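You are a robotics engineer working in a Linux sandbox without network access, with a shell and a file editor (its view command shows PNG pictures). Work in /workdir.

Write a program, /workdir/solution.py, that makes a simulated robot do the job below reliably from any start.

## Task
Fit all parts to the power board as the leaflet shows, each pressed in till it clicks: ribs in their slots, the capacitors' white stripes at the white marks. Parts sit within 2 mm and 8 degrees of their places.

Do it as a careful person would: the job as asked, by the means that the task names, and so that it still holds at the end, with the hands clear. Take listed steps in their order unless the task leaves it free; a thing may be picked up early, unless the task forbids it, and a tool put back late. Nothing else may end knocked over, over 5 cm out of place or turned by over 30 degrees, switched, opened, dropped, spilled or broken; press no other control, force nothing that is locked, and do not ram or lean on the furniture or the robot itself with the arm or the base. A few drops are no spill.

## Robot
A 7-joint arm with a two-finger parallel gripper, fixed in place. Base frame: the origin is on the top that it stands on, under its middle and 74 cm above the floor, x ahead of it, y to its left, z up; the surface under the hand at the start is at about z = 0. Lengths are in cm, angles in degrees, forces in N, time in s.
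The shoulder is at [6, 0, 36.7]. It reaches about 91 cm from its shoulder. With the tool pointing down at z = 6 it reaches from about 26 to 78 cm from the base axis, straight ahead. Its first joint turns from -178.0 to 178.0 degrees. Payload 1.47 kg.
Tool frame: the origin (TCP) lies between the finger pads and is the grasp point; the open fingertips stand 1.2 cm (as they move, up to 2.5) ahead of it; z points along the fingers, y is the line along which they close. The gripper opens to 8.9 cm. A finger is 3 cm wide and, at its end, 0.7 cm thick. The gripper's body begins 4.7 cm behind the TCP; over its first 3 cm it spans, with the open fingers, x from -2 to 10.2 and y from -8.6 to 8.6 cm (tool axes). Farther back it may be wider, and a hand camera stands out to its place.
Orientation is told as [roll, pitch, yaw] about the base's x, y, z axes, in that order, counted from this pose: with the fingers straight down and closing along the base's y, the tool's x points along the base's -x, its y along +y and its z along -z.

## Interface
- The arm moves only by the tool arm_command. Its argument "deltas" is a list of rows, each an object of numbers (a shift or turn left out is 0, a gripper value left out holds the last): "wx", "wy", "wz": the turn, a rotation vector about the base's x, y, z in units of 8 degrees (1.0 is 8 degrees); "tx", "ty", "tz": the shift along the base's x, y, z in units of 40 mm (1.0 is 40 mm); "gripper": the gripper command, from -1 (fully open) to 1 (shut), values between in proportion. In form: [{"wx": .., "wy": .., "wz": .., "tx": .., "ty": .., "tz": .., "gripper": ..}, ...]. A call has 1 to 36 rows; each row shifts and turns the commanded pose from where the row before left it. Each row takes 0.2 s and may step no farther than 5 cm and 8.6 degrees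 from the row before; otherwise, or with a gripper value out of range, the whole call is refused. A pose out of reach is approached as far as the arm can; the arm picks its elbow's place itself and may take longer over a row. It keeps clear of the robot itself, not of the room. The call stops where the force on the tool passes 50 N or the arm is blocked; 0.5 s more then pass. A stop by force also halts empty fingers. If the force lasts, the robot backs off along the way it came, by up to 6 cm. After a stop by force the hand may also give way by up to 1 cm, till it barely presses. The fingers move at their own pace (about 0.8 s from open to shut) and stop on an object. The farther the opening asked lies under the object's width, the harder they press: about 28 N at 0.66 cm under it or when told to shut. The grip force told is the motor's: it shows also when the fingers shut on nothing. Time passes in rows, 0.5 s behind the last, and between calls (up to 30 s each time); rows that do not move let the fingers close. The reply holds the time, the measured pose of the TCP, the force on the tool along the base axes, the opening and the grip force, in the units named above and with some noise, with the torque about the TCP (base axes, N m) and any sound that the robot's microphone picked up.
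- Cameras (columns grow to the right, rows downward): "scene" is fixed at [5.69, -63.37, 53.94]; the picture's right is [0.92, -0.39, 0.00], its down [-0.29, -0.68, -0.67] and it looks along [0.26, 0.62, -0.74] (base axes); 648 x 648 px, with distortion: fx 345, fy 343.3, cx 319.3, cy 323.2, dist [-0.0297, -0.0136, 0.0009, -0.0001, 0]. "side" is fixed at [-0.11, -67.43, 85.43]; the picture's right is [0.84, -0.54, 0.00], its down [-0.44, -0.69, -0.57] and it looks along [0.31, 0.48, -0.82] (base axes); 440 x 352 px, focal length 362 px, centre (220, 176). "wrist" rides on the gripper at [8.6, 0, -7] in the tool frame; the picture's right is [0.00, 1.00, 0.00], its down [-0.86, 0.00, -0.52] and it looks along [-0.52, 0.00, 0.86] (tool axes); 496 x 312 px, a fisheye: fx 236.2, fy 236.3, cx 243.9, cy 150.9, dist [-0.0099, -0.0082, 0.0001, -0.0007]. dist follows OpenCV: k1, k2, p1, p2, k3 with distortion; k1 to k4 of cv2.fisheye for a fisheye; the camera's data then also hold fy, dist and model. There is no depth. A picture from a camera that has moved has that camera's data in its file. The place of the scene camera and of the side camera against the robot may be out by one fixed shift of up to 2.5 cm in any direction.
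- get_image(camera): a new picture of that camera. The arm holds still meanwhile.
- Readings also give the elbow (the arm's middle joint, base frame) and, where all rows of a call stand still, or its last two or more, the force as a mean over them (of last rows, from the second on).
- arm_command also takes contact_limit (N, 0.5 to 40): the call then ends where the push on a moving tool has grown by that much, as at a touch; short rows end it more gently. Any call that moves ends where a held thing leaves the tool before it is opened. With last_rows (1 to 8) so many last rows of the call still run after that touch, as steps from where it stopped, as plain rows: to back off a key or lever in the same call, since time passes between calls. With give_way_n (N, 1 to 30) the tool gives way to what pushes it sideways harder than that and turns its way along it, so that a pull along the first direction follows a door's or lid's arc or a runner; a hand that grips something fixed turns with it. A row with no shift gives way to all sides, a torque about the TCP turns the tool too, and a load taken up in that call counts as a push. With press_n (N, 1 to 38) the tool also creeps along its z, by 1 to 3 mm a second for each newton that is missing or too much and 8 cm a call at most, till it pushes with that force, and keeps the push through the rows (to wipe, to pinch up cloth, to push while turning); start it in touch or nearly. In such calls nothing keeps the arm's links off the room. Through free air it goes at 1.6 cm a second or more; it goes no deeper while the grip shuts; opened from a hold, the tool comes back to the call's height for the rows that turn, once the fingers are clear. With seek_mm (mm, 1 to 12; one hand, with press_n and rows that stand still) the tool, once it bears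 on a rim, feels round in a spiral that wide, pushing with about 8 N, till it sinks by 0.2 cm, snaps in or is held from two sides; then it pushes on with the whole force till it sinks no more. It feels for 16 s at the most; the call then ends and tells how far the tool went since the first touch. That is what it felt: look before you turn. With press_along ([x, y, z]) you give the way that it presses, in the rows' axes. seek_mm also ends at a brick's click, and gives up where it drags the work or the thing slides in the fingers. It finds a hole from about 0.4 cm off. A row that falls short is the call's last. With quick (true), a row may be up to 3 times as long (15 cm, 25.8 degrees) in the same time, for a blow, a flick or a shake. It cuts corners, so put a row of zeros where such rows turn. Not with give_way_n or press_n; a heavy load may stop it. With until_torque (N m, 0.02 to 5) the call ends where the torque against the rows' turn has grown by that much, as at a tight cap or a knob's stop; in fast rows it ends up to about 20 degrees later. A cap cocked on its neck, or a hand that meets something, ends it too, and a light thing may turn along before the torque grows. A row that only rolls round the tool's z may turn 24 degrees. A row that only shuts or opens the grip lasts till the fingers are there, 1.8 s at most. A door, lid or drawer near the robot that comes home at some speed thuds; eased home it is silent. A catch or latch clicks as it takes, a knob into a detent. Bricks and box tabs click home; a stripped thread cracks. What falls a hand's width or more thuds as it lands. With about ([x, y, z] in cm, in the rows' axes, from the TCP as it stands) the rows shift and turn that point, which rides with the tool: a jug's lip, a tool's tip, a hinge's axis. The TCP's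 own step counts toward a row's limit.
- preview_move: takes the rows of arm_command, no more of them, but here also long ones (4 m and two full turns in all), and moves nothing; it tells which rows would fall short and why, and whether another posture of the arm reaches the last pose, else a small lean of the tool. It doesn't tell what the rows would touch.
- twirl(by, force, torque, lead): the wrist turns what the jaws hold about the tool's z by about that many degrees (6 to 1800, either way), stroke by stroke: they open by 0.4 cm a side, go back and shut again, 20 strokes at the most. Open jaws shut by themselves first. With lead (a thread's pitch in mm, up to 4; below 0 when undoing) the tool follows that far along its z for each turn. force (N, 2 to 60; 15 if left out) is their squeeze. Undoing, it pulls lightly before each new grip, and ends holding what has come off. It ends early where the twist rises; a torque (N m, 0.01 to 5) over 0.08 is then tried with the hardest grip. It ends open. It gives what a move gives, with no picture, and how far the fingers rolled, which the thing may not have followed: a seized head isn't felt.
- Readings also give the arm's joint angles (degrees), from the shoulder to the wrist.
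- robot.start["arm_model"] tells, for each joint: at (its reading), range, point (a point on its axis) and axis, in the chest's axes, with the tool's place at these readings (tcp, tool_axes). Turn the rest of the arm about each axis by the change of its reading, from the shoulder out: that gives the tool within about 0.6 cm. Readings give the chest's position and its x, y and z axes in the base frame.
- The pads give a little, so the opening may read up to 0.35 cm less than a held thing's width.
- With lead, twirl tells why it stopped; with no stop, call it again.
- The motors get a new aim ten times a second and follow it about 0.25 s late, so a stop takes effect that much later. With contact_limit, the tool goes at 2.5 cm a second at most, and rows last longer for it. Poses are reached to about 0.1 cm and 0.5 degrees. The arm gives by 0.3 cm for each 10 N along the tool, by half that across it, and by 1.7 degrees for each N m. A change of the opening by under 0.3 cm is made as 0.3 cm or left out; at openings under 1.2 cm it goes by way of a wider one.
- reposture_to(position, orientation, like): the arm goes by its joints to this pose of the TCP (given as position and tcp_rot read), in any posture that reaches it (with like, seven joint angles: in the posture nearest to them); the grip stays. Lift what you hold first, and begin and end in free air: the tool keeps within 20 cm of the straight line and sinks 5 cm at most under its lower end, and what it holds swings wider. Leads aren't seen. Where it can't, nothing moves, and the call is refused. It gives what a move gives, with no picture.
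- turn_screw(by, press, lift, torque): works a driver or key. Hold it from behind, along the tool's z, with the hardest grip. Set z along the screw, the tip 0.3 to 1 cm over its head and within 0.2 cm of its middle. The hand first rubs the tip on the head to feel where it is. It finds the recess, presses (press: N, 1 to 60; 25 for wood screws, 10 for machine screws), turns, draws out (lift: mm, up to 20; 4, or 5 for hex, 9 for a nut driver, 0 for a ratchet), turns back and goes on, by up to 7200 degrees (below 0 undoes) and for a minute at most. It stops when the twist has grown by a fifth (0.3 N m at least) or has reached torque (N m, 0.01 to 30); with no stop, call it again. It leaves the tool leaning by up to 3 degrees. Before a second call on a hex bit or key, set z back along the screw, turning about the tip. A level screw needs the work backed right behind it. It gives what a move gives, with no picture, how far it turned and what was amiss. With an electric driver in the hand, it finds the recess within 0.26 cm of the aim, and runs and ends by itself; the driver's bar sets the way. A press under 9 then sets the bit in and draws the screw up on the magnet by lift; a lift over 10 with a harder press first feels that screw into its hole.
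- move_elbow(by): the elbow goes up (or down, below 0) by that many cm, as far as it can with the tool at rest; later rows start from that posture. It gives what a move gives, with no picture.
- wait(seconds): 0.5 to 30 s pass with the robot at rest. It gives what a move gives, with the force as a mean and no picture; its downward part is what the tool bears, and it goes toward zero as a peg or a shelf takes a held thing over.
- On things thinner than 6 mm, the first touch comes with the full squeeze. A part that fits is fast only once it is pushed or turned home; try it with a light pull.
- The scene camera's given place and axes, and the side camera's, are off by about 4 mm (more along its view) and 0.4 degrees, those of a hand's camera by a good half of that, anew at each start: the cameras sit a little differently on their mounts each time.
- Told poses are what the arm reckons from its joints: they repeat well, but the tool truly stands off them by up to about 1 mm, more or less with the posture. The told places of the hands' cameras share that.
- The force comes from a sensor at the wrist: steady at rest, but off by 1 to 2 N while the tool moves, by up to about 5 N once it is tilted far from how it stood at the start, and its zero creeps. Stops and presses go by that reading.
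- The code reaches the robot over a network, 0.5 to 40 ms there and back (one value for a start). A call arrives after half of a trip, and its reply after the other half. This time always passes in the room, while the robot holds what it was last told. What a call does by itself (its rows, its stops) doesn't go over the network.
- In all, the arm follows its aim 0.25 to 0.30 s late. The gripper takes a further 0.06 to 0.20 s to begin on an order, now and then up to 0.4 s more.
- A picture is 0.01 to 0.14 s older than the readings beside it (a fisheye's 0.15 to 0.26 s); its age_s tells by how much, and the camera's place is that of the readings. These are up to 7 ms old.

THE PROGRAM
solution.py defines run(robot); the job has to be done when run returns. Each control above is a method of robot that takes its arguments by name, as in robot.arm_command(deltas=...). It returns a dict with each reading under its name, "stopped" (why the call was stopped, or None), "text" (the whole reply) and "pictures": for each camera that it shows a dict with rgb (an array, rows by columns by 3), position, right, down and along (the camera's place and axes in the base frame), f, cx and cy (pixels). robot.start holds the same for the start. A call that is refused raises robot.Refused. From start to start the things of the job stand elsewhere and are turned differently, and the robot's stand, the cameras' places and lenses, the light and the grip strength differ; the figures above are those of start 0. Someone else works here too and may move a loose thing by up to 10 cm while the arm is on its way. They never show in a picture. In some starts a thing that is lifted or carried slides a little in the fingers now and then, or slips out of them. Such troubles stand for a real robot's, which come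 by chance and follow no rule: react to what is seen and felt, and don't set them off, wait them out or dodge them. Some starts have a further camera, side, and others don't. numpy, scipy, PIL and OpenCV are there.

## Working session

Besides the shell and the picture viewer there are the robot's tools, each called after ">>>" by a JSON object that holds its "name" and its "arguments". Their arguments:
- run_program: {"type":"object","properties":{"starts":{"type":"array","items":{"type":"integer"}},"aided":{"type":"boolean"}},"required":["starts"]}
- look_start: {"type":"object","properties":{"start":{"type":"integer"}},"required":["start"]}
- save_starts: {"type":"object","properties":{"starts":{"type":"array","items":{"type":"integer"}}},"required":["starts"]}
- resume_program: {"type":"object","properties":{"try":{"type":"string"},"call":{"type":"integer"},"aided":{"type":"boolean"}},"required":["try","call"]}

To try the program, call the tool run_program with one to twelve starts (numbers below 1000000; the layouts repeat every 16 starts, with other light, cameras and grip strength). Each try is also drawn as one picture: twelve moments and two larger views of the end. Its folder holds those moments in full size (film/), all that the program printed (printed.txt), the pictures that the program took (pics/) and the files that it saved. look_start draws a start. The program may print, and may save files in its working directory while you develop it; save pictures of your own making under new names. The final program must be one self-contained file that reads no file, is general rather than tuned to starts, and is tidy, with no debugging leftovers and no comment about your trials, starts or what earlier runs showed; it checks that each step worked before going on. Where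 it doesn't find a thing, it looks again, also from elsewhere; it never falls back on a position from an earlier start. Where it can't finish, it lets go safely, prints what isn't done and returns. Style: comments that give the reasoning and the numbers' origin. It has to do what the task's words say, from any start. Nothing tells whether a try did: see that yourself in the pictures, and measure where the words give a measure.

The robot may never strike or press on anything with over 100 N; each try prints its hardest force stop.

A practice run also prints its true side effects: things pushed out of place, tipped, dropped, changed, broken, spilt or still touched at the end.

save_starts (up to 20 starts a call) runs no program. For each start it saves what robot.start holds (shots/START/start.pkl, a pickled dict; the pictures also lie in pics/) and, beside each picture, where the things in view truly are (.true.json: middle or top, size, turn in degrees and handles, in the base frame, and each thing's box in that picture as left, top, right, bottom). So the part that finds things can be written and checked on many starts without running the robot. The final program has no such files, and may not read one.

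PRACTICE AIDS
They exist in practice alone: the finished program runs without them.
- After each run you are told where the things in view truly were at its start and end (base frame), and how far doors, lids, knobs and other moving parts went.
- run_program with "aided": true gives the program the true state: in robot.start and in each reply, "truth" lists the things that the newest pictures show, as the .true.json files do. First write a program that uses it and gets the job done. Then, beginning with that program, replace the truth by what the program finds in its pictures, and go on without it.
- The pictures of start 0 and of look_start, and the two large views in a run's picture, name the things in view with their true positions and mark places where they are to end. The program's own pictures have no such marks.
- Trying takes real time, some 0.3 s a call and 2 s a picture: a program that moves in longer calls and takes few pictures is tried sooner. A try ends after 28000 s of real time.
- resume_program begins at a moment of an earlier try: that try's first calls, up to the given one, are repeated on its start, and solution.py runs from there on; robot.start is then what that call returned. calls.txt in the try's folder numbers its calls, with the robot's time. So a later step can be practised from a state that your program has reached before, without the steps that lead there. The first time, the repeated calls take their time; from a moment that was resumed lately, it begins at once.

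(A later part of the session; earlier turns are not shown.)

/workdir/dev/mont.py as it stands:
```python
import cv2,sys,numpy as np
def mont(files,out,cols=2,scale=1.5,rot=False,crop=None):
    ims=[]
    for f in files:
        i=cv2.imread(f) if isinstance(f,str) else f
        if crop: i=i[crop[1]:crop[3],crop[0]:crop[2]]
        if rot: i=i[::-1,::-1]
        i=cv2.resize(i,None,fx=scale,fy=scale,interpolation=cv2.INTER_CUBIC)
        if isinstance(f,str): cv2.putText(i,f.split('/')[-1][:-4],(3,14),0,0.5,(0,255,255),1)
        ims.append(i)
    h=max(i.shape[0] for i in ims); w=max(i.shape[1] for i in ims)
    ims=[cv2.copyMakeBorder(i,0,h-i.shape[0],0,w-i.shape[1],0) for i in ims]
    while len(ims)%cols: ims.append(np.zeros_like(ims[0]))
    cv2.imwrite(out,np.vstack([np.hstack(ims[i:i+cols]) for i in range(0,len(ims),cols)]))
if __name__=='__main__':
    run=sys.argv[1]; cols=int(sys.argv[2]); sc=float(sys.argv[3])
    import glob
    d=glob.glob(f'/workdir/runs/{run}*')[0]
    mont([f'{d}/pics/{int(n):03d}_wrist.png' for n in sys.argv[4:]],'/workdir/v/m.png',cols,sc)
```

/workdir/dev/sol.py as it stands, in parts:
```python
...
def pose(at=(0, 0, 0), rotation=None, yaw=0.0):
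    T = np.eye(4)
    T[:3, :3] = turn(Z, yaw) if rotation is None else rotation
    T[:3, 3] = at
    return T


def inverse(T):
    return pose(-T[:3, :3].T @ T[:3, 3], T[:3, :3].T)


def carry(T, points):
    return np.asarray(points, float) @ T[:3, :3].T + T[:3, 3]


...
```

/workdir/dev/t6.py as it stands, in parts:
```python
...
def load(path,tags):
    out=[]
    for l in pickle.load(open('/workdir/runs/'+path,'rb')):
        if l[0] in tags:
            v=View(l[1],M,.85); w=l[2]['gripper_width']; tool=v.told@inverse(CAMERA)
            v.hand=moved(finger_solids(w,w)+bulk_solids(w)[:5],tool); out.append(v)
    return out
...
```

```bash
cd /workdir; cat dev/src/30_arm.py dev/src/35_eye.py dev/src/40_find.py
```

```text
# ------------------------------------------------------------------------------ arm

WIDEST = 8.88
CAMERA = pose((8.6, 0, -7), np.array([[0, 1, 0], [-0.8568, 0, -0.5156], [-0.5156, 0, 0.8568]]).T)


def tip_reach(opening):
    """How far the fingertips stand ahead of the TCP: they swing on links (from pictures)."""
    return np.interp(opening, (0, 1.3, 2.2, 3.1, 4.4, 6.7, WIDEST), (2.43, 2.53, 2.53, 2.48, 2.37, 1.96, 1.23))


def finger_solids(inner, outer):
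    """The space that the fingers sweep between two openings, in the tool frame."""
    tip = max(tip_reach(inner), tip_reach(outer))
    return [box(1.5, (s * inner / 2, s * (outer / 2 + thick)), (tip - back, tip - front), BLACK)
            for s in (-1, 1) for thick, front, back in ((0.68, 0, 1.7), (1.3, 1.7, 4.2))]


def bulk_solids(opening):
    """The four links and the body's front; then body, wrist and camera (from the scene camera)."""
    links = [box(1.6, (s * opening / 2, s * (opening / 2 + out)), z, BLACK)
             for s in (-1, 1) for out, z in ((2.6, (-3.4, -1.5)), (4.2, (-7.5, -3.4)))]
    return [*links, box(2.5, 5.5, (-8, -4.7), WHITE), box(3.7, 5.2, (-18, -8), WHITE), box(3.7, 3.7, (-26, -18), WHITE),
            box((-5.4, -2.5), 1.7, (-12.5, -8), BLACK), box((3.7, 8), 1, (-13, -8.5), BLACK),
            box(1.6, 1.6, (-2.6, 0.3), BLACK).placed(CAMERA)]


def skin(solids, spacing):
    """Points all over the outside of the solids' boxes."""
    points = []
    for s in solids:
        grid = np.array(list(itertools.product(*[np.linspace(-1, 1, int(2 * h / spacing) + 2) for h in s.half])))
        grid = grid[np.abs(grid).max(1) > 0.999]
        if s.bore is not None:
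            grid[:, :2] /= np.maximum(np.hypot(grid[:, :1], grid[:, 1:2]), 1)
        points.append(carry(s.T, grid * s.half))
    return np.vstack(points)


def carry_all(poses, points):
    """Points (n x 3) under each of many poses (m x 4 x 4)."""
    return points @ np.swapaxes(poses[:, :3, :3], 1, 2) + poses[:, None, :3, 3]


@functools.lru_cache(maxsize=None)
def hand_points(inner, outer):
    return skin(finger_solids(inner, outer), 0.6), skin(bulk_solids(outer), 2.0)


class Room:
    """A map of the height of everything. What is clear of it can also go straight up."""

    CELL, SPAN = 0.15, 105

    def __init__(self, solids):
        size = int(2 * self.SPAN / self.CELL)
        self.maps = {0: np.zeros((size, size), np.float32)}
        for solid in solids:
            i, j = self.cells(carry(solid.T, CORNERS * solid.half))
            window = np.s_[i.min():i.max() + 1, j.min():j.max() + 1]
            x, y = (np.mgrid[window] + 0.5) * self.CELL - self.SPAN
            drop, _ = solid.hit((x, y, 200.0), np.float32(-Z).reshape(3, 1, 1))
            np.maximum(self.maps[0][window], 200 - drop, out=self.maps[0][window])

    def cells(self, points):
        return [np.clip(((points[..., k] + self.SPAN) / self.CELL).astype(int), 0, len(self.maps[0]) - 1)
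                for k in (0, 1)]

    def height(self, points, within=0.0):
        """The greatest height within that distance of each point."""
        n = int(round(within / self.CELL))
        if n not in self.maps:
            self.maps[n] = cv2.dilate(self.maps[0], np.ones((2 * n + 1, 2 * n + 1), np.uint8))
        return self.maps[n][tuple(self.cells(points))]

    def clear(self, poses, points, beside, below):
        placed = carry_all(poses, points)
        return np.all(placed[..., 2] >= self.height(placed, beside) + below, 1)

    def takes_hand(self, tools, inner, outer, margin):
        """Which tool poses keep the fingers a margin off everything, and the rest further."""
        fingers, bulk = hand_points(round(inner, 1), round(outer, 1))
        ok = self.clear(tools, fingers, margin, max(0.17, 0.7 * margin))
        ok[ok] = self.clear(tools[ok], bulk, 0.45 + margin, 0.35 + margin)
        return ok

    def takes_arm(self, joints):
        """joints: the places of the seven joints, for many postures. A link's radius is 5.5."""
        share = np.linspace(0, 1, 6)[:, None, None, None]
        ends = joints[:, [3, 4, 6]]
        along = ends[:, :2] * share + ends[:, 1:] * (1 - share)
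        return np.all(along[..., 2] >= self.height(along, 5.5) + 6.5, (0, 2))


def turns(axis, degrees):
    return Rotation.from_rotvec(np.radians(degrees)[..., None] * axis).as_matrix()


class Chain:
    """The arm's kinematics. Stretched upright, its joints turn about z, y, z, y, z, y, z."""

    def __init__(self, start):
        model, chest = start["arm_model"], pose(start["chest position"], np.array(start["chest axes"]).T)
        self.zero = np.array(model["at"])
        self.points = carry(chest, model["point"])
        self.axes = unit(np.array(model["axis"]) @ chest[:3, :3].T)
        self.tool = chest @ pose(model["tcp"], Rotation.from_matrix(np.array(model["tool_axes"]).T).as_matrix())
        tools, joints = self.forward(np.zeros((1, 7)))
        self.upright, (self.shoulder, elbow, wrist) = tools[0], joints[0, [1, 3, 4]]
        self.upper, self.fore, self.hand = elbow - self.shoulder, wrist - elbow, tools[0, :3, 3] - wrist
        # Ten degrees inside the ranges; further where the arm would be straight or fold on itself.
        self.low, self.high = np.array(model["range"]).T + [[10], [-10]]
        self.low[3], self.high[3], self.low[4], self.high[4] = 32, 153, -140, 140

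    def forward(self, postures):
        """The tool's pose and the joints' places for each posture."""
        T, joints = np.tile(np.eye(4), (len(postures), 1, 1)), []
        for point, axis, angle in zip(self.points, self.axes, (postures - self.zero).T):
            joints.append(carry_all(T, point[None])[:, 0])
            T[:, :3, :3] = T[:, :3, :3] @ turns(axis, angle)
            T[:, :3, 3] = joints[-1] - T[:, :3, :3] @ point
        return T @ self.tool, np.stack(joints, 1)

    def postures(self, tool, step=4.0):
        """All postures that reach a pose, for the last joint taken in steps.

        That joint fixes the wrist's place, whose distance fixes the elbow's bend; the
        forearm must then be square to the sixth axis, which leaves two solutions.
        """
        q7 = np.tile(np.arange(self.low[6], self.high[6], step), 2)
        R6 = tool[:3, :3] @ self.upright[:3, :3].T @ turns(Z, -q7)
        span = tool[:3, 3] - R6 @ self.hand - self.shoulder
        a, b = np.linalg.norm(self.upper), np.linalg.norm(self.fore)
        bend = (np.sum(span ** 2, 1) - a * a - b * b) / (2 * a * b)
        q4 = np.degrees(np.arccos(np.clip(bend, -1, 1))) + heading(self.upper[::-2]) - heading(self.fore[::-2])
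        local = turns(Y, -q4) @ self.upper + self.fore
        span6 = np.einsum("nji,nj->ni", R6, span)
        ratio = local[:, 2] / np.hypot(span6[:, 0], span6[:, 2])
        branch = np.repeat([1, -1], len(q7) // 2)
        q6 = np.degrees(branch * np.arccos(np.clip(ratio, -1, 1)) - np.arctan2(span6[:, 0], span6[:, 2]))
        R5 = R6 @ turns(Y, -q6)
        span5 = np.einsum("nji,nj->ni", R5, span)
        q5 = heading(local.T) - heading(span5.T)
        R3 = R5 @ turns(Z, -q5) @ turns(Y, -q4)
        q1, q3 = np.degrees(np.arctan2(R3[:, 1, 2], R3[:, 0, 2])), np.degrees(np.arctan2(R3[:, 2, 1], -R3[:, 2, 0]))
        q2, mirrored = lean(R3[:, :, 2]), np.abs(q3) > 90
        q = np.stack([q1 + 180 * mirrored, np.where(mirrored, -q2, q2), q3 + 180 * mirrored, q4, q5, q6, q7], 1)
        q = (q + 180) % 360 - 180
        return q[(np.abs(bend) < 1) & (np.abs(ratio) < 1) & np.all((q >= self.low) & (q <= self.high), 1)]

    def best(self, tool, room, near=None, step=4.0):
        """The easiest posture for a pose and its cost, or (None, inf)."""
        q = self.postures(tool, step)
        if len(q):
            q = q[room.takes_arm(self.forward(q)[1])]
        if not len(q):
            return None, np.inf
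        cost = np.sum((q[:, [2, 4]] / [90, 90]) ** 2, 1)
        cost += np.sum(((q[:, [3, 5, 6]] - [95, 45, 0]) / [60, 100, 165]) ** 4, 1)
        if near is not None:
            cost += np.abs(q - near).max(1) / 100
        return q[cost.argmin()], cost.min()


def line(A, B, pace=4.5, swing=8.0):
    """Poses from after A to B, a row apart."""
    distance, angle = apart(B, A)
    n = max(1, int(np.ceil(max(distance / pace, angle / swing))))
    return np.array([nudged(A, offset(B, A) * k / n) for k in range(1, n + 1)])


class Arm:
    """Moves the hand. aim: the commanded pose. load: points of what it holds (tool frame)."""

    def __init__(self, robot):
        self.robot, self.chain = robot, Chain(robot.start)
        self.opening, self.load = WIDEST, None
        self.note(robot.start)
        self.aim = self.tool

    def note(self, reply):
        self.reply = reply
        turned = Rotation.from_euler("xyz", reply["tcp_rot"], degrees=True).as_matrix()
        self.tool, self.joints = pose(reply["position"], turned @ DOWN), np.array(reply["joint angles"])
        self.width, self.grip = reply["gripper_width"], reply["grip_force"]
        self.force = np.array(reply.get("mean force", reply["contact_force"]))
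        self.heard = " ".join(row for row in reply["text"].splitlines() if row.startswith("heard"))
        self.stopped = reply["stopped"]

    def follow(self, poses, rest=0, **options):
        """Go through poses a row each, then rest for some rows; tells why it was stopped."""
        grip = float(np.clip(1 - 2 * self.opening / WIDEST, -1, 1))
        steps = [offset(B, A) / np.repeat([4, np.radians(8)], 3) for A, B in zip([self.aim, *poses], poses)]
        rows = [dict(zip(("tx", "ty", "tz", "wx", "wy", "wz"), map(float, step)), gripper=grip) for step in steps]
        rows += [{"gripper": grip}] * rest
        for first in range(0, len(rows), 36):
            self.note(self.robot.arm_command(deltas=rows[first:first + 36], **options))
            if self.stopped:
                break
        self.aim = self.tool if self.stopped or "press_n" in options else [self.aim, *poses][-1]
        return self.stopped

    def glide(self, target, pace=4.5, **options):
        return self.follow(line(self.aim, target, pace), **options)

    def settle(self, target):
        """Correct what is off by more than the arm's own steps allow (0.12 cm, 0.5 degrees)."""
        for _ in range(3):
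            error = offset(self.tool, target)
            off = np.abs(error) > np.repeat([0.085, np.radians(0.45)], 3)
            if not off.any():
                break
            self.aim = nudged(target, np.where(off, error, offset(self.aim, target)))
            self.must(self.glide(target, rest=1))

    def set_opening(self, opening):
        self.opening = min(opening, WIDEST)
        self.follow([], rest=1)

    def press(self, force, rest=6, **options):
        """Push down. A push alone makes the arm creep outward, so it gives way sideways."""
        return self.follow([], rest=rest, press_n=force, press_along=[0, 0, -1], give_way_n=1, **options)

    @staticmethod
    def must(stopped):
        if stopped:
            raise Trouble(stopped)

    def free(self, tools, room, margin):
        widths = (self.width, self.width) if self.load is not None else sorted((self.width, self.opening))
        ok = room.takes_hand(tools, *widths, margin)
        return ok.all() and (self.load is None or room.clear(tools, self.load, margin, margin).all())

    def raised(self, tool, height):
        """The pose, lifted till the lowest point of hand and load is at that height."""
        points = np.vstack([*hand_points(2.0, 2.0)] + ([] if self.load is None else [self.load]))
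        return shifted(tool, Z * max(0, height - carry(tool, points)[:, 2].min()))

    def travel(self, target, room):
        """Go to a pose: up, across as low as is safe (what slips out falls less far), down."""
        goal, _ = self.chain.best(target, room, self.joints, step=1.0)
        if goal is None:
            raise Trouble("out of reach")
        for height in (2, 4, 7, 10, 14, 20, 30):
            start, end = self.raised(self.tool, height), self.raised(target, height)
            first, last = self.nearest(start, self.joints), self.nearest(end, goal)
            if first is None or last is None:
                continue
            lift = [*line(self.aim, start)] if start[2, 3] > self.tool[2, 3] + 0.1 else []
            straight = self.nearest(end, first)
            if straight is not None and np.abs(straight - first).max() < 35 and np.abs(straight - last).max() < 25:
                if self.free(line(start, end, 1.0, 2.0), room, 1.2):
                    down = [*line(end, target)] if end[2, 3] > target[2, 3] + 0.01 else []
                    return self.must(self.follow(lift + [*line(start, end)] + down, rest=1))
                continue
            route = self.route(first, last, room, halvings=int(height // 5))
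            if route:
                if lift or self.load is None and abs(self.width - self.opening) > 0.3:
                    self.must(self.follow(lift, rest=1))
                for posture in route:
                    self.swing(posture)
                return self.must(self.glide(target, rest=1))
        raise Trouble("no free way")

    def nearest(self, tool, posture):
        """The posture that rows would lead to from a given one, if there is one close to it."""
        q = self.chain.postures(tool, step=1.0)
        change = np.sum((q - posture) ** 2, 1)
        return q[change.argmin()] if len(q) and change.min() < 70 ** 2 else None

    def sweep(self, first, last):
        return self.chain.forward(np.linspace(first, last, int(np.abs(last - first).max() / 2) + 2))

    def route(self, first, last, room, halvings):
        """Postures to pass on a free way. Where the tool would dip or swing wide between two,
        a third is put in that keeps it on an arc round the shoulder."""
        tools, joints = self.sweep(first, last)
        if self.free(tools, room, 1.5) and room.takes_arm(joints).all():
            return [last]
        if halvings <= 0 or not self.free(tools[[0, -1]], room, 1.5):
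            return None
        ends = tools[[0, -1], :3, 3] - self.chain.shoulder
        radius = np.clip(np.hypot(ends[:, 0], ends[:, 1]).mean() - 4, 35, 55)
        place = self.chain.shoulder + np.r_[radius * unit(unit(ends[:, :2]).sum(0)), ends[:, 2].max() + 3]
        middle = (first + last) / 2
        for _ in range(8):
            places = self.chain.forward(middle + np.vstack([np.zeros(7), np.eye(7)]))[0][:, :3, 3]
            step = np.linalg.lstsq((places[1:] - places[0]).T, place - places[0], rcond=0.1)[0]
            middle = np.clip(middle + np.clip(step, -15, 15), self.chain.low, self.chain.high)
        before = self.route(first, middle, room, min(halvings, 3) - 1)
        after = before and self.route(middle, last, room, min(halvings, 3) - 1)
        return after and before + after

    def swing(self, posture, depth=0):
        """Go by the joints; in halves where the robot would find the tool's way too curved."""
        tools, _ = self.sweep(self.joints, posture)
        places = tools[:, :3, 3]
        astray = np.linalg.norm(places - np.linspace(places[0], places[-1], len(places)), axis=1).max()
        if depth >= 3 or astray < 15 and places[:, 2].min() > min(places[0, 2], places[-1, 2]) - 3:
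            angles = Rotation.from_matrix(tools[-1, :3, :3] @ DOWN).as_euler("xyz", degrees=True)
            try:
                self.note(self.robot.reposture_to(position=places[-1].tolist(), orientation=angles.tolist(),
                                                  like=posture.tolist()))
                self.aim = self.tool if self.stopped else tools[-1]
                return self.must(self.stopped)
            except self.robot.Refused as refusal:
                if depth >= 3:
                    raise Trouble(str(refusal)) from refusal
        self.swing((self.joints + posture) / 2, depth + 1)
        return self.swing(posture, depth + 1)


def looking(target, distance, yaw, slant, above=0.0):
    """The tool pose whose camera sees a point from a distance, along a line that runs towards
    yaw and is slant off the vertical, `above` degrees over the picture's middle."""
    sight = turn(Z, yaw) @ turn(Y, -slant) @ -Z
    R = turn(Z, yaw) @ turn(Y, 31 - slant - above) @ DOWN       # the camera leans in by 31 degrees
    return pose(np.asarray(target) - distance * sight - R @ CAMERA[:3, 3], R)


# ------------------------------------------------------------------ finding fixtures

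PLAN_CELL, PLAN_SPAN = 0.5, 100
PLAN = np.stack(np.meshgrid(*[np.arange(-PLAN_SPAN, PLAN_SPAN, PLAN_CELL)] * 2, [0.0], indexing="ij"), -1)[:, :, 0]


def plan_view(views, height):
    """The plane at a height as the views show it from above, and where any shows it."""
    points = PLAN + height * Z
    total, weights = 0, 1e-30
    for view in views:
        uv = view.project(points).astype(np.float32)
        open_sight = np.ones(view.rgb.shape[:2], np.uint8)
        if view.hand:
            open_sight[:] = ~grow(np.isfinite(Patch(view).depth_of(view.hand)), 3)
        seen = view.inside(uv) & (cv2.remap(open_sight, uv, None, cv2.INTER_NEAREST) > 0)
        away = view.T[:3, 3] - points
        weight = seen * (unit(away)[..., 2] * view.focal[0] / np.linalg.norm(away, axis=-1)) ** 8
        total = total + weight[..., None] * cv2.remap(blur(view.image, 0.8), uv, None, cv2.INTER_LINEAR)
        weights = weights + weight
    return (total / weights[..., None]).astype(np.float32), weights > 1e-6


def table_gain(views, board):
    """The factors that bring the table's colour, the commonest round the board, to TABLE."""
    plan, seen = plan_view(views, 0)
    x, y, _ = np.moveaxis(carry(inverse(board), PLAN), -1, 0)
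    colours = plan[seen & (np.abs(x) < 40) & (y > -25) & (y < 10) & ((np.abs(x) > 15) | (y < -10))]
    colour = np.median(colours, 0)
    for within in (0.2, 0.1, 0.06):
        ratio = np.log((colours + 1) / colour)
        alike = (np.ptp(ratio, axis=1) < within) & (np.abs(ratio.mean(1)) < 0.4)     # in light or shade
        colour = np.median(colours[alike], 0) if alike.any() else colour
    return views[0].gain * TABLE / colour


def top_view(model, radius):
    """A model's colours from above, on the table, and where it or a rim round it lies."""
    n = int(radius / PLAN_CELL)
    x, y = np.mgrid[-3 * n - 1:3 * n + 2, -3 * n - 1:3 * n + 2] * PLAN_CELL / 3
    drop, colours = np.full(x.shape, np.inf), np.tile(np.float32(TABLE), x.shape + (1,))
    for solid in model.solids:
        t, _ = solid.hit((x, y, 100.0), np.float32(-Z).reshape(3, 1, 1))
        colours[t < drop], drop = solid.colour, np.minimum(t, drop)
    return cv2.resize(colours, (2 * n + 1,) * 2, interpolation=cv2.INTER_AREA), grow(np.isfinite(drop)[1::3, 1::3], 3)


def best_places(model, plan, allowed, count):
    """The poses at which the model's top view is most like the plan view, with their likeness."""
    colours, region = top_view(model, 19)
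    n, (i, j) = len(region) // 2, np.nonzero(allowed)
    window = np.s_[max(i.min() - n, 0):i.max() + n, max(j.min() - n, 0):j.max() + n]
    pattern, image = shade_and_hue(colours), shade_and_hue(plan[window])
    pattern, found = (pattern - pattern[region].mean(0)) * region[..., None], []
    for yaw in range(0, 360, 4):
        spin = cv2.getRotationMatrix2D((n, n), yaw, 1)
        turned, mask = (cv2.warpAffine(np.float32(a), spin, region.shape) for a in (pattern, region))
        cross = sum(cv2.filter2D(image[..., c], -1, turned[..., c]) for c in range(3))
        spread = cv2.filter2D(np.sum(image ** 2, -1), -1, mask)
        spread -= np.sum(cv2.filter2D(image, -1, mask) ** 2, -1) / mask.sum()
        # A faint likeness counts for less: the picture should vary about as much as the pattern.
        likeness = 2 * cross / (spread + np.sum(turned ** 2)) * allowed[window]
        at = np.unravel_index(likeness.argmax(), likeness.shape)
        found.append((likeness[at], pose(PLAN[window][at], yaw=yaw)))
    places = []
    for likeness, T in sorted(found, key=lambda f: -f[0]):
        if all(apart(T, other)[0] > 6 or apart(T, other)[1] > 40 for _, other in places):
            places.append((likeness, T))
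    return places[:count]


def shade_and_hue(image):
    """Fine detail of brightness, and colour: what glare and shade change least."""
    r, g, b = np.moveaxis(np.log(image + 20), -1, 0)
    return np.dstack([g - 0.8 * blur(g, 4), 2 * (g - r), 2 * (b - g)])


FLAT = belief([100, 100, 0.02, 0.05, 0.05, 1000])       # what stands on the table
```

```bash
cd /workdir; cat dev/t_util.py; cat dev/build.py; cat dev/x3.py
```

```text
import sys; sys.path.insert(0,'/workdir/dev')
from sol import *
import sol, pickle, time
from mont import mont
np.set_printoptions(suppress=True,precision=3,linewidth=200)
def he(x): return pose(x[:3],Rotation.from_rotvec(np.array(x[3:6])*.01).as_matrix())
def show(m,T,sc=3):
    m.compare(T); d,f=m.render(m.model,T); p=m.paint(f)
    e=np.clip(128+2*(m.image-p)*m.visible[...,None],0,255)
    o=np.hstack([m.image,p*(0.6+.4*m.visible[...,None]),e]).clip(0,255).astype(np.uint8)[...,::-1]
    return cv2.resize(o,None,fx=sc*m.step,fy=sc*m.step,interpolation=cv2.INTER_CUBIC)
def desc(T): return '%s rot %s'%(np.round(T[:3,3],2),np.round(Rotation.from_matrix(T[:3,:3]).as_euler('xyz',degrees=True),1))
def resid(m,model,T):
    m.model=model
    d,f=m.render(model,T); p=m.paint(f)
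    return ((m.image-p)*m.visible[...,None])
def fitp(make,p,ms,Ts,its=5,h=.04,verbose=True,hp=False):
    """make(**p)->Model ; ms matches ; Ts pose per match (fixed)"""
    keys=list(p); p=dict(p)
    for it in range(its):
        mod=make(**p)
        for m,T in zip(ms,Ts): m.model=mod; m.compare(T)
        def R(q):
            mod=make(**q); r=[resid(m,mod,T) for m,T in zip(ms,Ts)]
            if hp: r=[e-blur(e,3) for e in r]
            return np.concatenate([e.reshape(-1,3) for e in r])
        r=R(p); w=np.repeat(1/(1+np.sum(r**2,1)/(3*30.**2)),3); cost=np.mean(np.log1p(np.sum(r**2,1)/(3*30.**2)))
        J=np.stack([(R({**p,k:p[k]+h})-R({**p,k:p[k]-h})).ravel()/(2*h) for k in keys],1)
        H=(J.T*w)@J; s=-np.linalg.solve(H+np.eye(len(keys))*1e5,(J.T*w)@r.ravel())*1.5
        s=s.clip(-.15,.15)
        for k,v in zip(keys,s): p[k]+=v
    if verbose: print('%.4f'%cost,{k:round(float(v),3) for k,v in p.items()},'last step %.3f'%np.abs(s).max())
    return p
CAMT=pose((8.6,0,-7),np.array([[0,1,0],[-.8568,0,-.5156],[-.5156,0,.8568]]).T)
def openfingers(v):
    return moved([box(1.6,(s*4.3,s*5.9),(-3,1.4),BLACK) for s in(-1,1)],v.told@inverse(CAMT))
def views15(tag):
    L=pickle.load(open('/workdir/runs/003_start15/log.pkl','rb')); M=he(np.load('/workdir/dev/he15.npy'))
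    V=[View(l[1],M,.85) for l in L if l[0] in tag]
    for v in V: v.hand=openfingers(v)
    return V
def loadviews(path,tags=None,M=np.eye(4),gain=1.):
    out=[]
    for l in pickle.load(open('/workdir/runs/'+path,'rb')):
        if tags is None or l[0] in tags:
            v=View(l[1],M,gain); w=l[2]['gripper_width']; tool=v.told@inverse(CAMERA)
            v.hand=moved(finger_solids(w,w)+bulk_solids(w)[:5],tool); v.truth=l[3] if len(l)>3 else []; v.tag=l[0]; out.append(v)
    return out
import glob,sys
src=''.join(open(f).read() for f in sorted(glob.glob('/workdir/dev/src/*.py')))
open('/workdir/dev/sol.py','w').write(src)
if len(sys.argv)>1:
    extra=''.join('\n\n'+open(f).read() for f in sys.argv[1:] if f!='final')
    open('/workdir/solution.py','w').write(src+extra)
import pickle
def run(robot):
    a=Arm(robot); log=[]; room=Room([box((-15,13),(-14,20),(0,10),GREY)])
    sign=1 if a.joints[0]>0 else -1
    for az,rad,slant in [(sign*z,46,-9) for z in(78,39,0,-39,-78)]+[(sign*z,40,18) for z in(-60,0,60)]:
        T=looking(a.chain.shoulder*[1,1,0]+turn(Z,az)@[rad,0,43],0,az+180,slant)
        q,c=a.chain.best(T,room,None,1.); a.swing(q); a.follow([],rest=1)
        o=robot.get_image(camera='wrist'); log.append(('sweep',o['pictures']['wrist'],dict(a.reply),o['truth']))
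    pickle.dump(log,open('log.pkl','wb'))
```

View /workdir/start0/pics/000_scene.png

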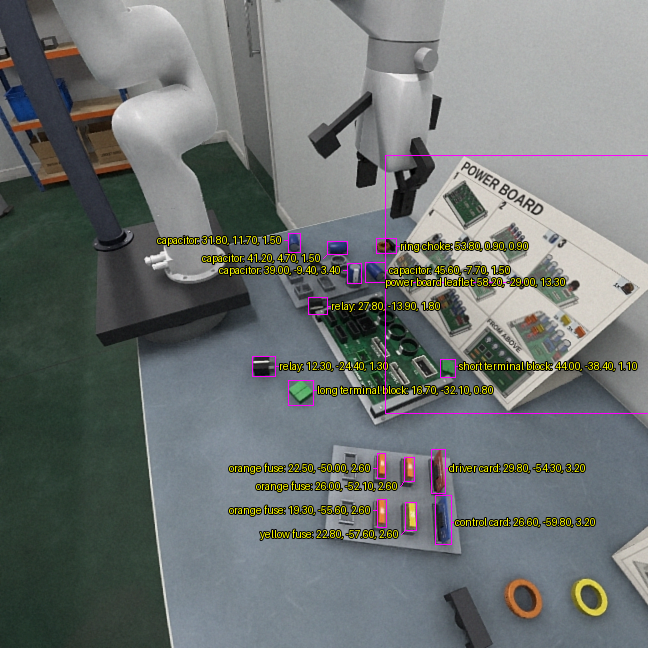

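```bash
cd /workdir/dev; python3 -c "
import pickle,numpy as np
T=pickle.load(open('truth.pkl','rb'))
print(type(T), T.keys() if hasattr(T,'keys') else len(T))
t=T[0]
print(t if not hasattr(t,'items') else list(t.items())[:5])
" | cut -c1-3000; cat ../shots/0/pics/*scene.true.json | head -50; cat x1.py
```

```text
<class 'dict'> dict_keys([0, 1, 2, 3, 4, 5, 6, 7, 8, 9, 10, 11, 12, 13, 14, 15])
[{'name': 'capacitor', 'centre': [31.8, 11.7, 1.5], 'size': [3.0, 3.0, 5.0], 'yaw': 72.0, 'tilt': 90, 'foot_top_z': [0.0, 3.0], 'box': [163, 108, 174, 124]}, {'name': 'capacitor', 'centre': [45.6, -7.7, 1.5], 'size': [3.0, 3.0, 5.0], 'yaw': 94.0, 'tilt': 90, 'foot_top_z': [0.0, 3.0], 'box': [230, 129, 246, 145]}, {'name': 'capacitor', 'centre': [39.0, -9.4, 3.4], 'size': [3.0, 3.0, 5.0], 'yaw': -15.0, 'tilt': 0, 'foot_top_z': [0.9, 5.9], 'box': [218, 135, 228, 151]}, {'name': 'capacitor', 'centre': [41.2, 4.7, 1.5], 'size': [3.0, 3.0, 5.0], 'yaw': 167.0, 'tilt': 90, 'foot_top_z': [0.0, 3.0], 'box': [197, 111, 214, 123]}, {'name': 'ring choke', 'centre': [53.8, 0.9, 0.9], 'size': [3.8, 2.0, 4.8], 'yaw': -88.0, 'tilt': 93, 'foot_top_z': [-0.2, 2.1], 'box': [237, 109, 246, 116]}, {'name': 'relay', 'centre': [12.3, -24.4, 1.3], 'size': [2.8, 2.6, 3.8], 'yaw': -110.0, 'tilt': 90, 'foot_top_z': [0.0, 2.6], 'box': [159, 222, 176, 238]}, {'name': 'relay', 'centre': [27.8, -13.9, 1.8], 'size': [2.8, 2.6, 3.8], 'yaw': -102.0, 'tilt': 90, 'foot_top_z': [0.0, 3.6], 'box': [190, 167, 206, 182]}, {'name': 'control card', 'centre': [26.6, -59.8, 3.2], 'size': [5.2, 0.9, 4.6], 'yaw': -120.0, 'tilt': 0, 'foot_top_z': [0.9, 5.5], 'box': [295, 302, 304, 331]}, {'name': 'driver card', 'centre': [29.8, -54.3, 3.2], 'size': [5.2, 0.9, 4.6], 'yaw': -120.0, 'tilt': 0, 'foot_top_z': [0.9, 5.5], 'box': [291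, 273, 299, 301]}, {'name': 'orange fuse', 'centre': [26.0, -52.1, 2.6], 'size': [2.9, 0.8, 3.4], 'yaw': -120.0, 'tilt': 2, 'foot_top_z': [0.9, 4.3], 'box': [273, 281, 280, 296]}, {'name': 'orange fuse', 'centre': [19.3, -55.6, 2.6], 'size': [2.9, 0.8, 3.4], 'yaw': -120.0, 'tilt': 2, 'foot_top_z': [0.9, 4.3], 'box': [259, 310, 265, 327]}, {'name': 'yellow fuse', 'centre': [22.8, -57.6, 2.6], 'size': [2.9, 0.8, 3.4], 'yaw': -120.0, 'tilt': 2, 'foot_top_z': [0.9, 4.3], 'box': [277, 310, 284, 326]}, {'name': 'orange fuse', 'centre': [22.5, -50.0, 2.6], 'size': [2.9, 0.8, 3.4], 'yaw': -120.0, 'tilt': 2, 'foot_top_z': [0.9, 4.3], 'box': [256, 282, 262, 297]}, {'name': 'short terminal block', 'centre': [44.0, -38.4, 1.1], 'size': [2.2, 1.5, 3.0], 'yaw': 140.0, 'tilt': 97, 'foot_top_z': [0.0, 2.2], 'box': [292, 206, 302, 219]}, {'name': 'long terminal block', 'centre': [16.7, -32.1, 0.8], 'size': [3.3, 1.5, 3.0], 'yaw': 107.0, 'tilt': 90, 'foot_top_z': [0.0, 1.5], 'box': [189, 237, 206, 254]}, {'name': 'power board leaflet', 'centre': [58.2, -29.0, 13.3], 'size': [42.0, 19.3, 26.5], 'yaw': -90.0, 'tilt': 0, 'foot_top_z': [0.0, 26.5], 'box': [246, 47, 426, 238]}]
{"time_s": 0.0, "things": [{"name": "capacitor", "centre": [31.8, 11.7, 1.5], "size": [3.0, 3.0, 5.0], "yaw": 72.0, "tilt": 90, "foot_top_z": [0.0, 3.0], "box": [288, 233, 300, 252]}, {"name": "capacitor", "centre": [45.6, -7.7, 1.5], "size": [3.0, 3.0, 5.0], "yaw": 94.0, "tilt": 90, "foot_top_z": [0.0, 3.0], "box": [365, 262, 385, 282]}, {"name": "capacitor", "centre": [39.0, -9.4, 3.4], "size": [3.0, 3.0, 5.0], "yaw": -15.0, "tilt": 0, "foot_top_z": [0.9, 5.9], "box": [347, 263, 361, 283]}, {"name": "capacitor", "centre": [41.2, 4.7, 1.5], "size": [3.0, 3.0, 5.0], "yaw": 167.0, "tilt": 90, "foot_top_z": [0.0, 3.0], "box":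 [327, 241, 347, 254]}, {"name": "ring choke", "centre": [53.8, 0.9, 0.9], "size": [3.8, 2.0, 4.8], "yaw": -88.0, "tilt": 93, "foot_top_z": [-0.2, 2.1], "box": [376, 238, 396, 253]}, {"name": "relay", "centre": [12.3, -24.4, 1.3], "size": [2.8, 2.6, 3.8], "yaw": -110.0, "tilt": 90, "foot_top_z": [0.0, 2.6], "box": [252, 356, 275, 376]}, {"name": "relay", "centre": [27.8, -13.9, 1.8], "size": [2.8, 2.6, 3.8], "yaw": -102.0, "tilt": 90, "foot_top_z": [0.0, 3.6], "box": [308, 297, 327, 314]}, {"name": "control card", "centre": [26.6, -59.8, 3.2], "size": [5.2, 0.9, 4.6], "yaw": -120.0, "tilt": 0, "foot_top_z": [0.9, 5.5], "box": [435, 495, 451, 544]}, {"name": "driver card", "centre": [29.8, -54.3, 3.2], "size": [5.2, 0.9, 4.6], "yaw": -120.0, "tilt": 0, "foot_top_z": [0.9, 5.5], "box": [431, 449, 445, 493]}, {"name": "orange fuse", "centre": [26.0, -52.1, 2.6], "size": [2.9, 0.8, 3.4], "yaw": -120.0, "tilt": 2, "foot_top_z": [0.9, 4.3], "box": [404, 457, 414, 481]}, {"name": "orange fuse", "centre": [19.3, -55.6, 2.6], "size": [2.9, 0.8, 3.4], "yaw": -120.0, "tilt": 2, "foot_top_z": [0.9, 4.3], "box": [377, 499, 386, 527]}, {"name": "yellow fuse", "centre": [22.8, -57.6, 2.6], "size": [2.9, 0.8, 3.4], "yaw": -120.0, "tilt": 2, "foot_top_z": [0.9, 4.3], "box": [405, 502, 416, 530]}, {"name": "orange fuse", "centre": [22.5, -50.0, 2.6], "size": [2.9, 0.8, 3.4], "yaw": -120.0, "tilt": 2, "foot_top_z": [0.9, 4.3], "box": [377, 453, 385, 478]}, {"name": "short terminal block", "centre": [44.0, -38.4, 1.1], "size": [2.2, 1.5, 3.0], "yaw": 140.0, "tilt": 97, "foot_top_z": [0.0, 2.2], "box": [440, 359, 455, 377]}, {"name": "long terminal block", "centre": [16.7, -32.1, 0.8], "size": [3.3, 1.5, 3.0], "yaw": 107.0, "tilt": 90, "foot_top_z": [0.0, 1.5], "box": [288, 380, 313, 405]},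 {"name": "power board leaflet", "centre": [58.2, -29.0, 13.3], "size": [42.0, 19.3, 26.5], "yaw": -90.0, "tilt": 0, "foot_top_z": [0.0, 26.5], "box": [385, 155, 663, 413]}]}import pickle
def run(robot):
    a=Arm(robot); log=[]
    B=pose((36.01,-34.03,0),yaw=180)
    TR={}
    for t in robot.start['truth']: TR.setdefault(t['name'],[]).append(t)
    def near(name,p): return min(TR[name],key=lambda t:np.hypot(t['centre'][0]-p[0],t['centre'][1]-p[1]))
    room=Room([box((-15,13),(-14,20),(0,10),GREY),box((15,58),(-67,-52),(0,26),GREY)]+moved(BOARD.hull,B))
    def pic(tag):
        o=robot.get_image(camera='wrist'); log.append((tag,o['pictures']['wrist'],dict(a.reply),o['truth'])); return o['truth']
    def view(tag,target,dist,yaw,pitch,up=0):
        R=turn(Z,yaw)@turn(Y,pitch)@DOWN; d=turn(Z,yaw)@turn(Y,pitch+up)@DOWN@CAMERA[:3,2]
        try: a.travel(pose(np.array(target,float)-dist*d-R@CAMERA[:3,3],R),room)
        except Trouble as e: print('noview',e); return
        return pic(tag)
    def err(T): return np.round(offset(a.tool,T)*[1,1,1,57,57,57],2)
    def take(name,P,G,w):
        a.opening=w+1.2; T=P@G; a.travel(shifted(T,5*Z),room); pic(name+' hover'); a.glide(T,pace=2,rest=1); e=err(T); a.glide(T,rest=1); print(name,'arrive',e,err(T),a.reply['time_s'])
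        pic(name+' pre'); a.set_opening(0); print(' width',a.width,a.reply['grip_force'],a.reply['time_s']); pic(name+' shut')
        a.load=carry(inverse(G),CORNERS*1.5); a.glide(shifted(T,5*Z),rest=1)
    def insert(name,sock,G,w,offs):
        k=sock.kind; T=B@sock.seat@G; up=k.depth+.3
        a.travel(shifted(T,(up+2)*Z),room); a.glide(shifted(T,up*Z),rest=2); pic(name+' over')
        for o in offs:
            o=B[:3,:3]@np.r_[o,0]
            a.glide(shifted(T,up*Z+o),rest=1); a.glide(shifted(T,up*Z+o),rest=2); f0=a.force
            s=a.glide(shifted(T,o-.2*Z),pace=.15,contact_limit=3); a.follow([],rest=2)
            print(' off',np.round(o,2),'stop',err(T),np.round(a.force-f0,1),bool(s),'click' in a.reply['text'])
            if o.any(): a.glide(shifted(a.tool,Z*(T[2,3]+up-a.tool[2,3])))
        for i in range(12):
            a.glide(shifted(a.tool,-.15*Z),rest=2); c='click' in a.reply['text']
            print('  push',err(T)[:3],np.round(a.force-f0,1),a.width,a.reply['text'][-200:] if c else '',a.reply['stopped'] or '')
            if c or a.force[2]-f0[2]>40 or a.reply['stopped']: break
        pic(name+' home'); a.set_opening(w+.7); a.load=None; a.glide(shifted(T,4*Z),rest=1); tr=pic(name+' left')
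        c=(B@sock.seat)[:3,3]; print(' TRUE',np.round(c,2),[(t['centre'],t['yaw'],t['tilt']) for t in tr if t['name']==k.name and np.hypot(*(np.array(t['centre'])-c)[:2])<3])
    def top(k,over,axis,flip=0): return pose((0,0,k.half[2]-over+2.5),turn(Z,90*(axis=='x')+180*flip)@DOWN)
    def true(t,tilt=0,rib=0): return pose(t['centre'],turn(Z,t['yaw'])@turn(X,tilt))@pose((0,-rib,0))
    def stand(k,t,spot,th=50,yaw=90,tilt=90,rib=.1,deep=1.2):
        P=true(t,tilt,rib); c,s=np.cos(np.radians(th)),np.sin(np.radians(th))
        for y in (0,120,240): view(k.name+' lying',P[:3,3],12.5,t['yaw']+y,-25,15)
        z=-np.array([0,c,s]); x=np.array([0,s,-c]); G=pose((0,2.5*c+1.5*s+.25-P[2,3],k.half[2]-deep+1.5*s),np.array([x,np.cross(z,x),z]).T)
        take(k.name+' L',P,G,2*k.half[0]); P=pose((*spot,k.half[2]),yaw=yaw); T=P@G
        a.travel(shifted(T,2*Z),room); pic(k.name+' held'); a.glide(shifted(T,-.8*Z),pace=.15,contact_limit=2.5); print(' touch',err(T))
        a.set_opening(2*k.half[0]+1.2); a.load=None; a.glide(shifted(T,5*Z)); a.opening=WIDEST
        for y in (0,90,180,270): tr=view(k.name+' up',P[:3,3],13,yaw+y,-25,15) or TR[k.name]
        t=min([t for t in tr if t['name']==k.name],key=lambda t:np.hypot(*(np.array(t['centre'][:2])-spot))); print(' stood',t['centre'],t['yaw'],t['tilt'])
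        return true(t,0,rib)
    S=BOARD.sockets
    def job(f):
        try: f()
        except Trouble as e: print('TROUBLE',e); a.set_opening(6); a.load=None
    def cap():
        G=top(CAPACITOR,1.7,'y'); take('cap',true(near('capacitor',(59.8,-39))),G,3); insert('cap',S[1],G,3,[(.15,0),(0,.3),(0,0)])
    def choke():
        P=stand(CHOKE,near('ring choke',(30,-20)),(42,5),tilt=93,rib=0,deep=3.6,th=40,yaw=-90); G=top(CHOKE,2.2,'y'); take('choke',P,G,2); insert('choke',S[4],G,2,[(.15,0),(0,.25),(0,0)])
    def relay():
        P=stand(RELAY,near('relay',(47,-10)),(50,2)); G=top(RELAY,1.7,'x'); take('relay',P,G,2.8); insert('relay',S[5],G,2.8,[(.15,0),(0,.25),(0,0)])
    def card():
        G=top(DRIVER,1.4,'y'); take('card',true(near('driver card',(12,-39)),0,.1),G,.3); insert('card',S[8],G,.6,[(.15,0),(0,.25),(0,0)])
    def fuse():
        G=top(FUSE_20,1.2,'y'); take('fuse',true(near('yellow fuse',(6,-34))),G,.8); insert('fuse',S[9],G,.8,[(.15,0),(0,.25),(0,0)])
    for f in(cap,choke,relay,card,fuse): job(f)
    pickle.dump(log,open('log.pkl','wb'))
```

```bash
cd /workdir/dev; cat > t9.py <<'E'
from t_util import *
T=pickle.load(open('truth.pkl','rb'))
B={0:(32,-29,-90),1:(24,-24,-136),2:(31,-34,178),3:(34,40,-90),4:(32,-33,180),7:(32,-33,180),5:(45,5,-135),6:(36,-34,178),8:(45,-4,-135),9:(34,31,-90),10:(50,7,-135),11:(42,-33,180),12:(39,34,-2),13:(34,-29,180),14:(36,-34,178),15:(36,-34,180)}
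for s in range(16):
    b=inverse(pose((*B[s][:2],0),yaw=B[s][2]))
    print(s,'sh',np.round(carry(b,[6,0,0])[:2]),' '.join('%s(%.0f,%.0f,%d)'%(t['name'][:3],*carry(b,t['centre'])[:2],t['tilt']) for t in T[s] if 'fuse' not in t['name']))
E
python3 t9.py
```

```text
0 sh [-29. -26.] cap(-41,-0,90) cap(-21,14,90) cap(-20,7,0) cap(-34,9,90) rin(-30,22,93) rel(-5,-20,90) rel(-15,-4,90) con(31,-5,0) dri(25,-2,0) sho(9,12,97) lon(3,-15,90) pow(0,26,0)
1 sh [ -4. -30.] cap(-27,16,90) cap(-35,-1,90) cap(-17,9,90) cap(-37,-5,90) rin(-25,-17,104) rel(-13,-14,90) rel(-36,10,90) con(25,9,0) dri(19,6,0) sho(3,-15,90) lon(5,10,77) kit(-26,-5,0)
2 sh [ 26. -33.] cap(-35,8,90) cap(-18,17,90) cap(-18,12,90) cap(-23,-17,90) rin(-33,17,93) rel(-5,-10,88) rel(-4,-19,90) con(32,-3,0) dri(26,0,0) sho(35,-8,109) lon(9,-15,90)
3 sh [ 40. -28.] cap(-36,-3,90) cap(-28,16,90) cap(-23,6,90) cap(-26,-14,0) rin(-12,11,93) rel(-18,-12,0) rel(-8,-10,85) con(26,-2,0) dri(20,-2,0) sho(11,-16,90) lon(2,-13,90) kit(23,-8,0)
4 sh [ 26. -33.] cap(-36,12,90) cap(-23,6,0) cap(-15,7,98) cap(-27,-0,0) rin(-7,-15,93) rel(-37,0,90) rel(-13,-15,90) con(33,8,0) dri(27,10,0) sho(8,-8,90) lon(6,12,90) pow(1,25,0)
5 sh [ 31. -24.] cap(-42,8,90) cap(-34,6,90) cap(-23,-2,0) cap(-42,-5,90) rin(-16,-1,97) rel(5,-13,90) rel(-10,-19,90) con(28,6,0) dri(21,5,0) sho(4,-19,90) lon(16,-10,90) kit(-27,-8,0)
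6 sh [ 31. -33.] cap(-36,9,90) cap(-31,16,90) cap(-18,11,90) cap(-40,-3,90) rin(-18,-12,109) rel(-29,-13,65) rel(-8,-14,90) con(25,-3,0) dri(20,-6,0) sho(19,-2,103) lon(31,24,90) cop(43,-1,0)
7 sh [ 26. -33.] cap(-30,21,90) cap(-25,14,90) cap(-15,12,90) cap(-40,-2,90) rin(-33,8,93) rel(-34,-14,90) rel(-23,-13,90) con(33,1,0) dri(27,3,0) sho(12,12,90) lon(20,-5,105) pow(1,25,0)
8 sh [ 25. -30.] cap(-37,4,90) cap(-33,18,90) cap(-17,13,90) cap(-38,-9,90) rin(4,-14,93) rel(-10,-14,90) rel(-17,-25,90) con(25,-2,0) dri(19,-2,0) sho(19,7,90) lon(-8,11,90) pow(-0,24,0)
9 sh [ 31. -28.] cap(-36,-2,90) cap(-24,5,0) cap(-15,1,90) cap(-39,-9,90) rin(2,-12,93) rel(-26,-21,90) rel(-8,-15,90) con(26,4,0) dri(20,4,0) sho(11,-12,90) lon(37,7,90) kit(-24,-1,0)
10 sh [ 36. -26.] cap(-29,16,90) cap(-24,9,75) cap(-19,10,90) cap(-41,1,90) rin(-16,-4,93) rel(-14,-22,90) rel(-9,-14,90) con(27,-2,0) dri(20,-2,0) sho(-0,-17,90) lon(12,-11,90) kit(24,-8,0)
11 sh [ 36. -33.] cap(-34,4,90) cap(-21,-6,0) cap(-17,12,90) cap(-33,-10,90) rin(-24,7,93) rel(-8,-14,90) rel(-6,11,84) con(31,-6,0) dri(25,-5,0) sho(-2,-17,90) lon(12,-21,90)
12 sh [-32. -35.] cap(-25,21,90) cap(-16,11,90) cap(-16,3,105) cap(-25,-5,0) rin(-13,-20,93) rel(-4,-13,90) rel(-15,-3,94) con(26,-1,0) dri(19,-1,0) sho(19,-18,62) lon(34,-6,90) pow(7,21,0)
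13 sh [ 28. -29.] cap(-27,3,0) cap(-29,15,90) cap(-17,10,90) cap(-27,-3,0) rin(-37,7,93) rel(-38,-20,90) rel(-42,-13,90) con(29,7,0) dri(22,7,0) sho(2,-14,90) lon(18,-21,90)
14 sh [ 31. -33.] cap(-24,23,90) cap(-22,16,90) cap(-16,7,90) cap(-36,-15,90) rin(5,-10,93) rel(-23,-21,90) rel(-17,-24,90) con(24,-0,0) dri(18,-0,0) sho(9,-18,90) lon(19,4,67)
15 sh [ 30. -34.] cap(-30,18,90) cap(-24,5,0) cap(-15,5,90) cap(-34,-5,90) rin(5,-14,93) rel(-11,-23,90) rel(-12,-13,90) con(30,5,0) dri(24,6,0) sho(21,-10,115) lon(13,10,77) pow(-1,23,0)
```

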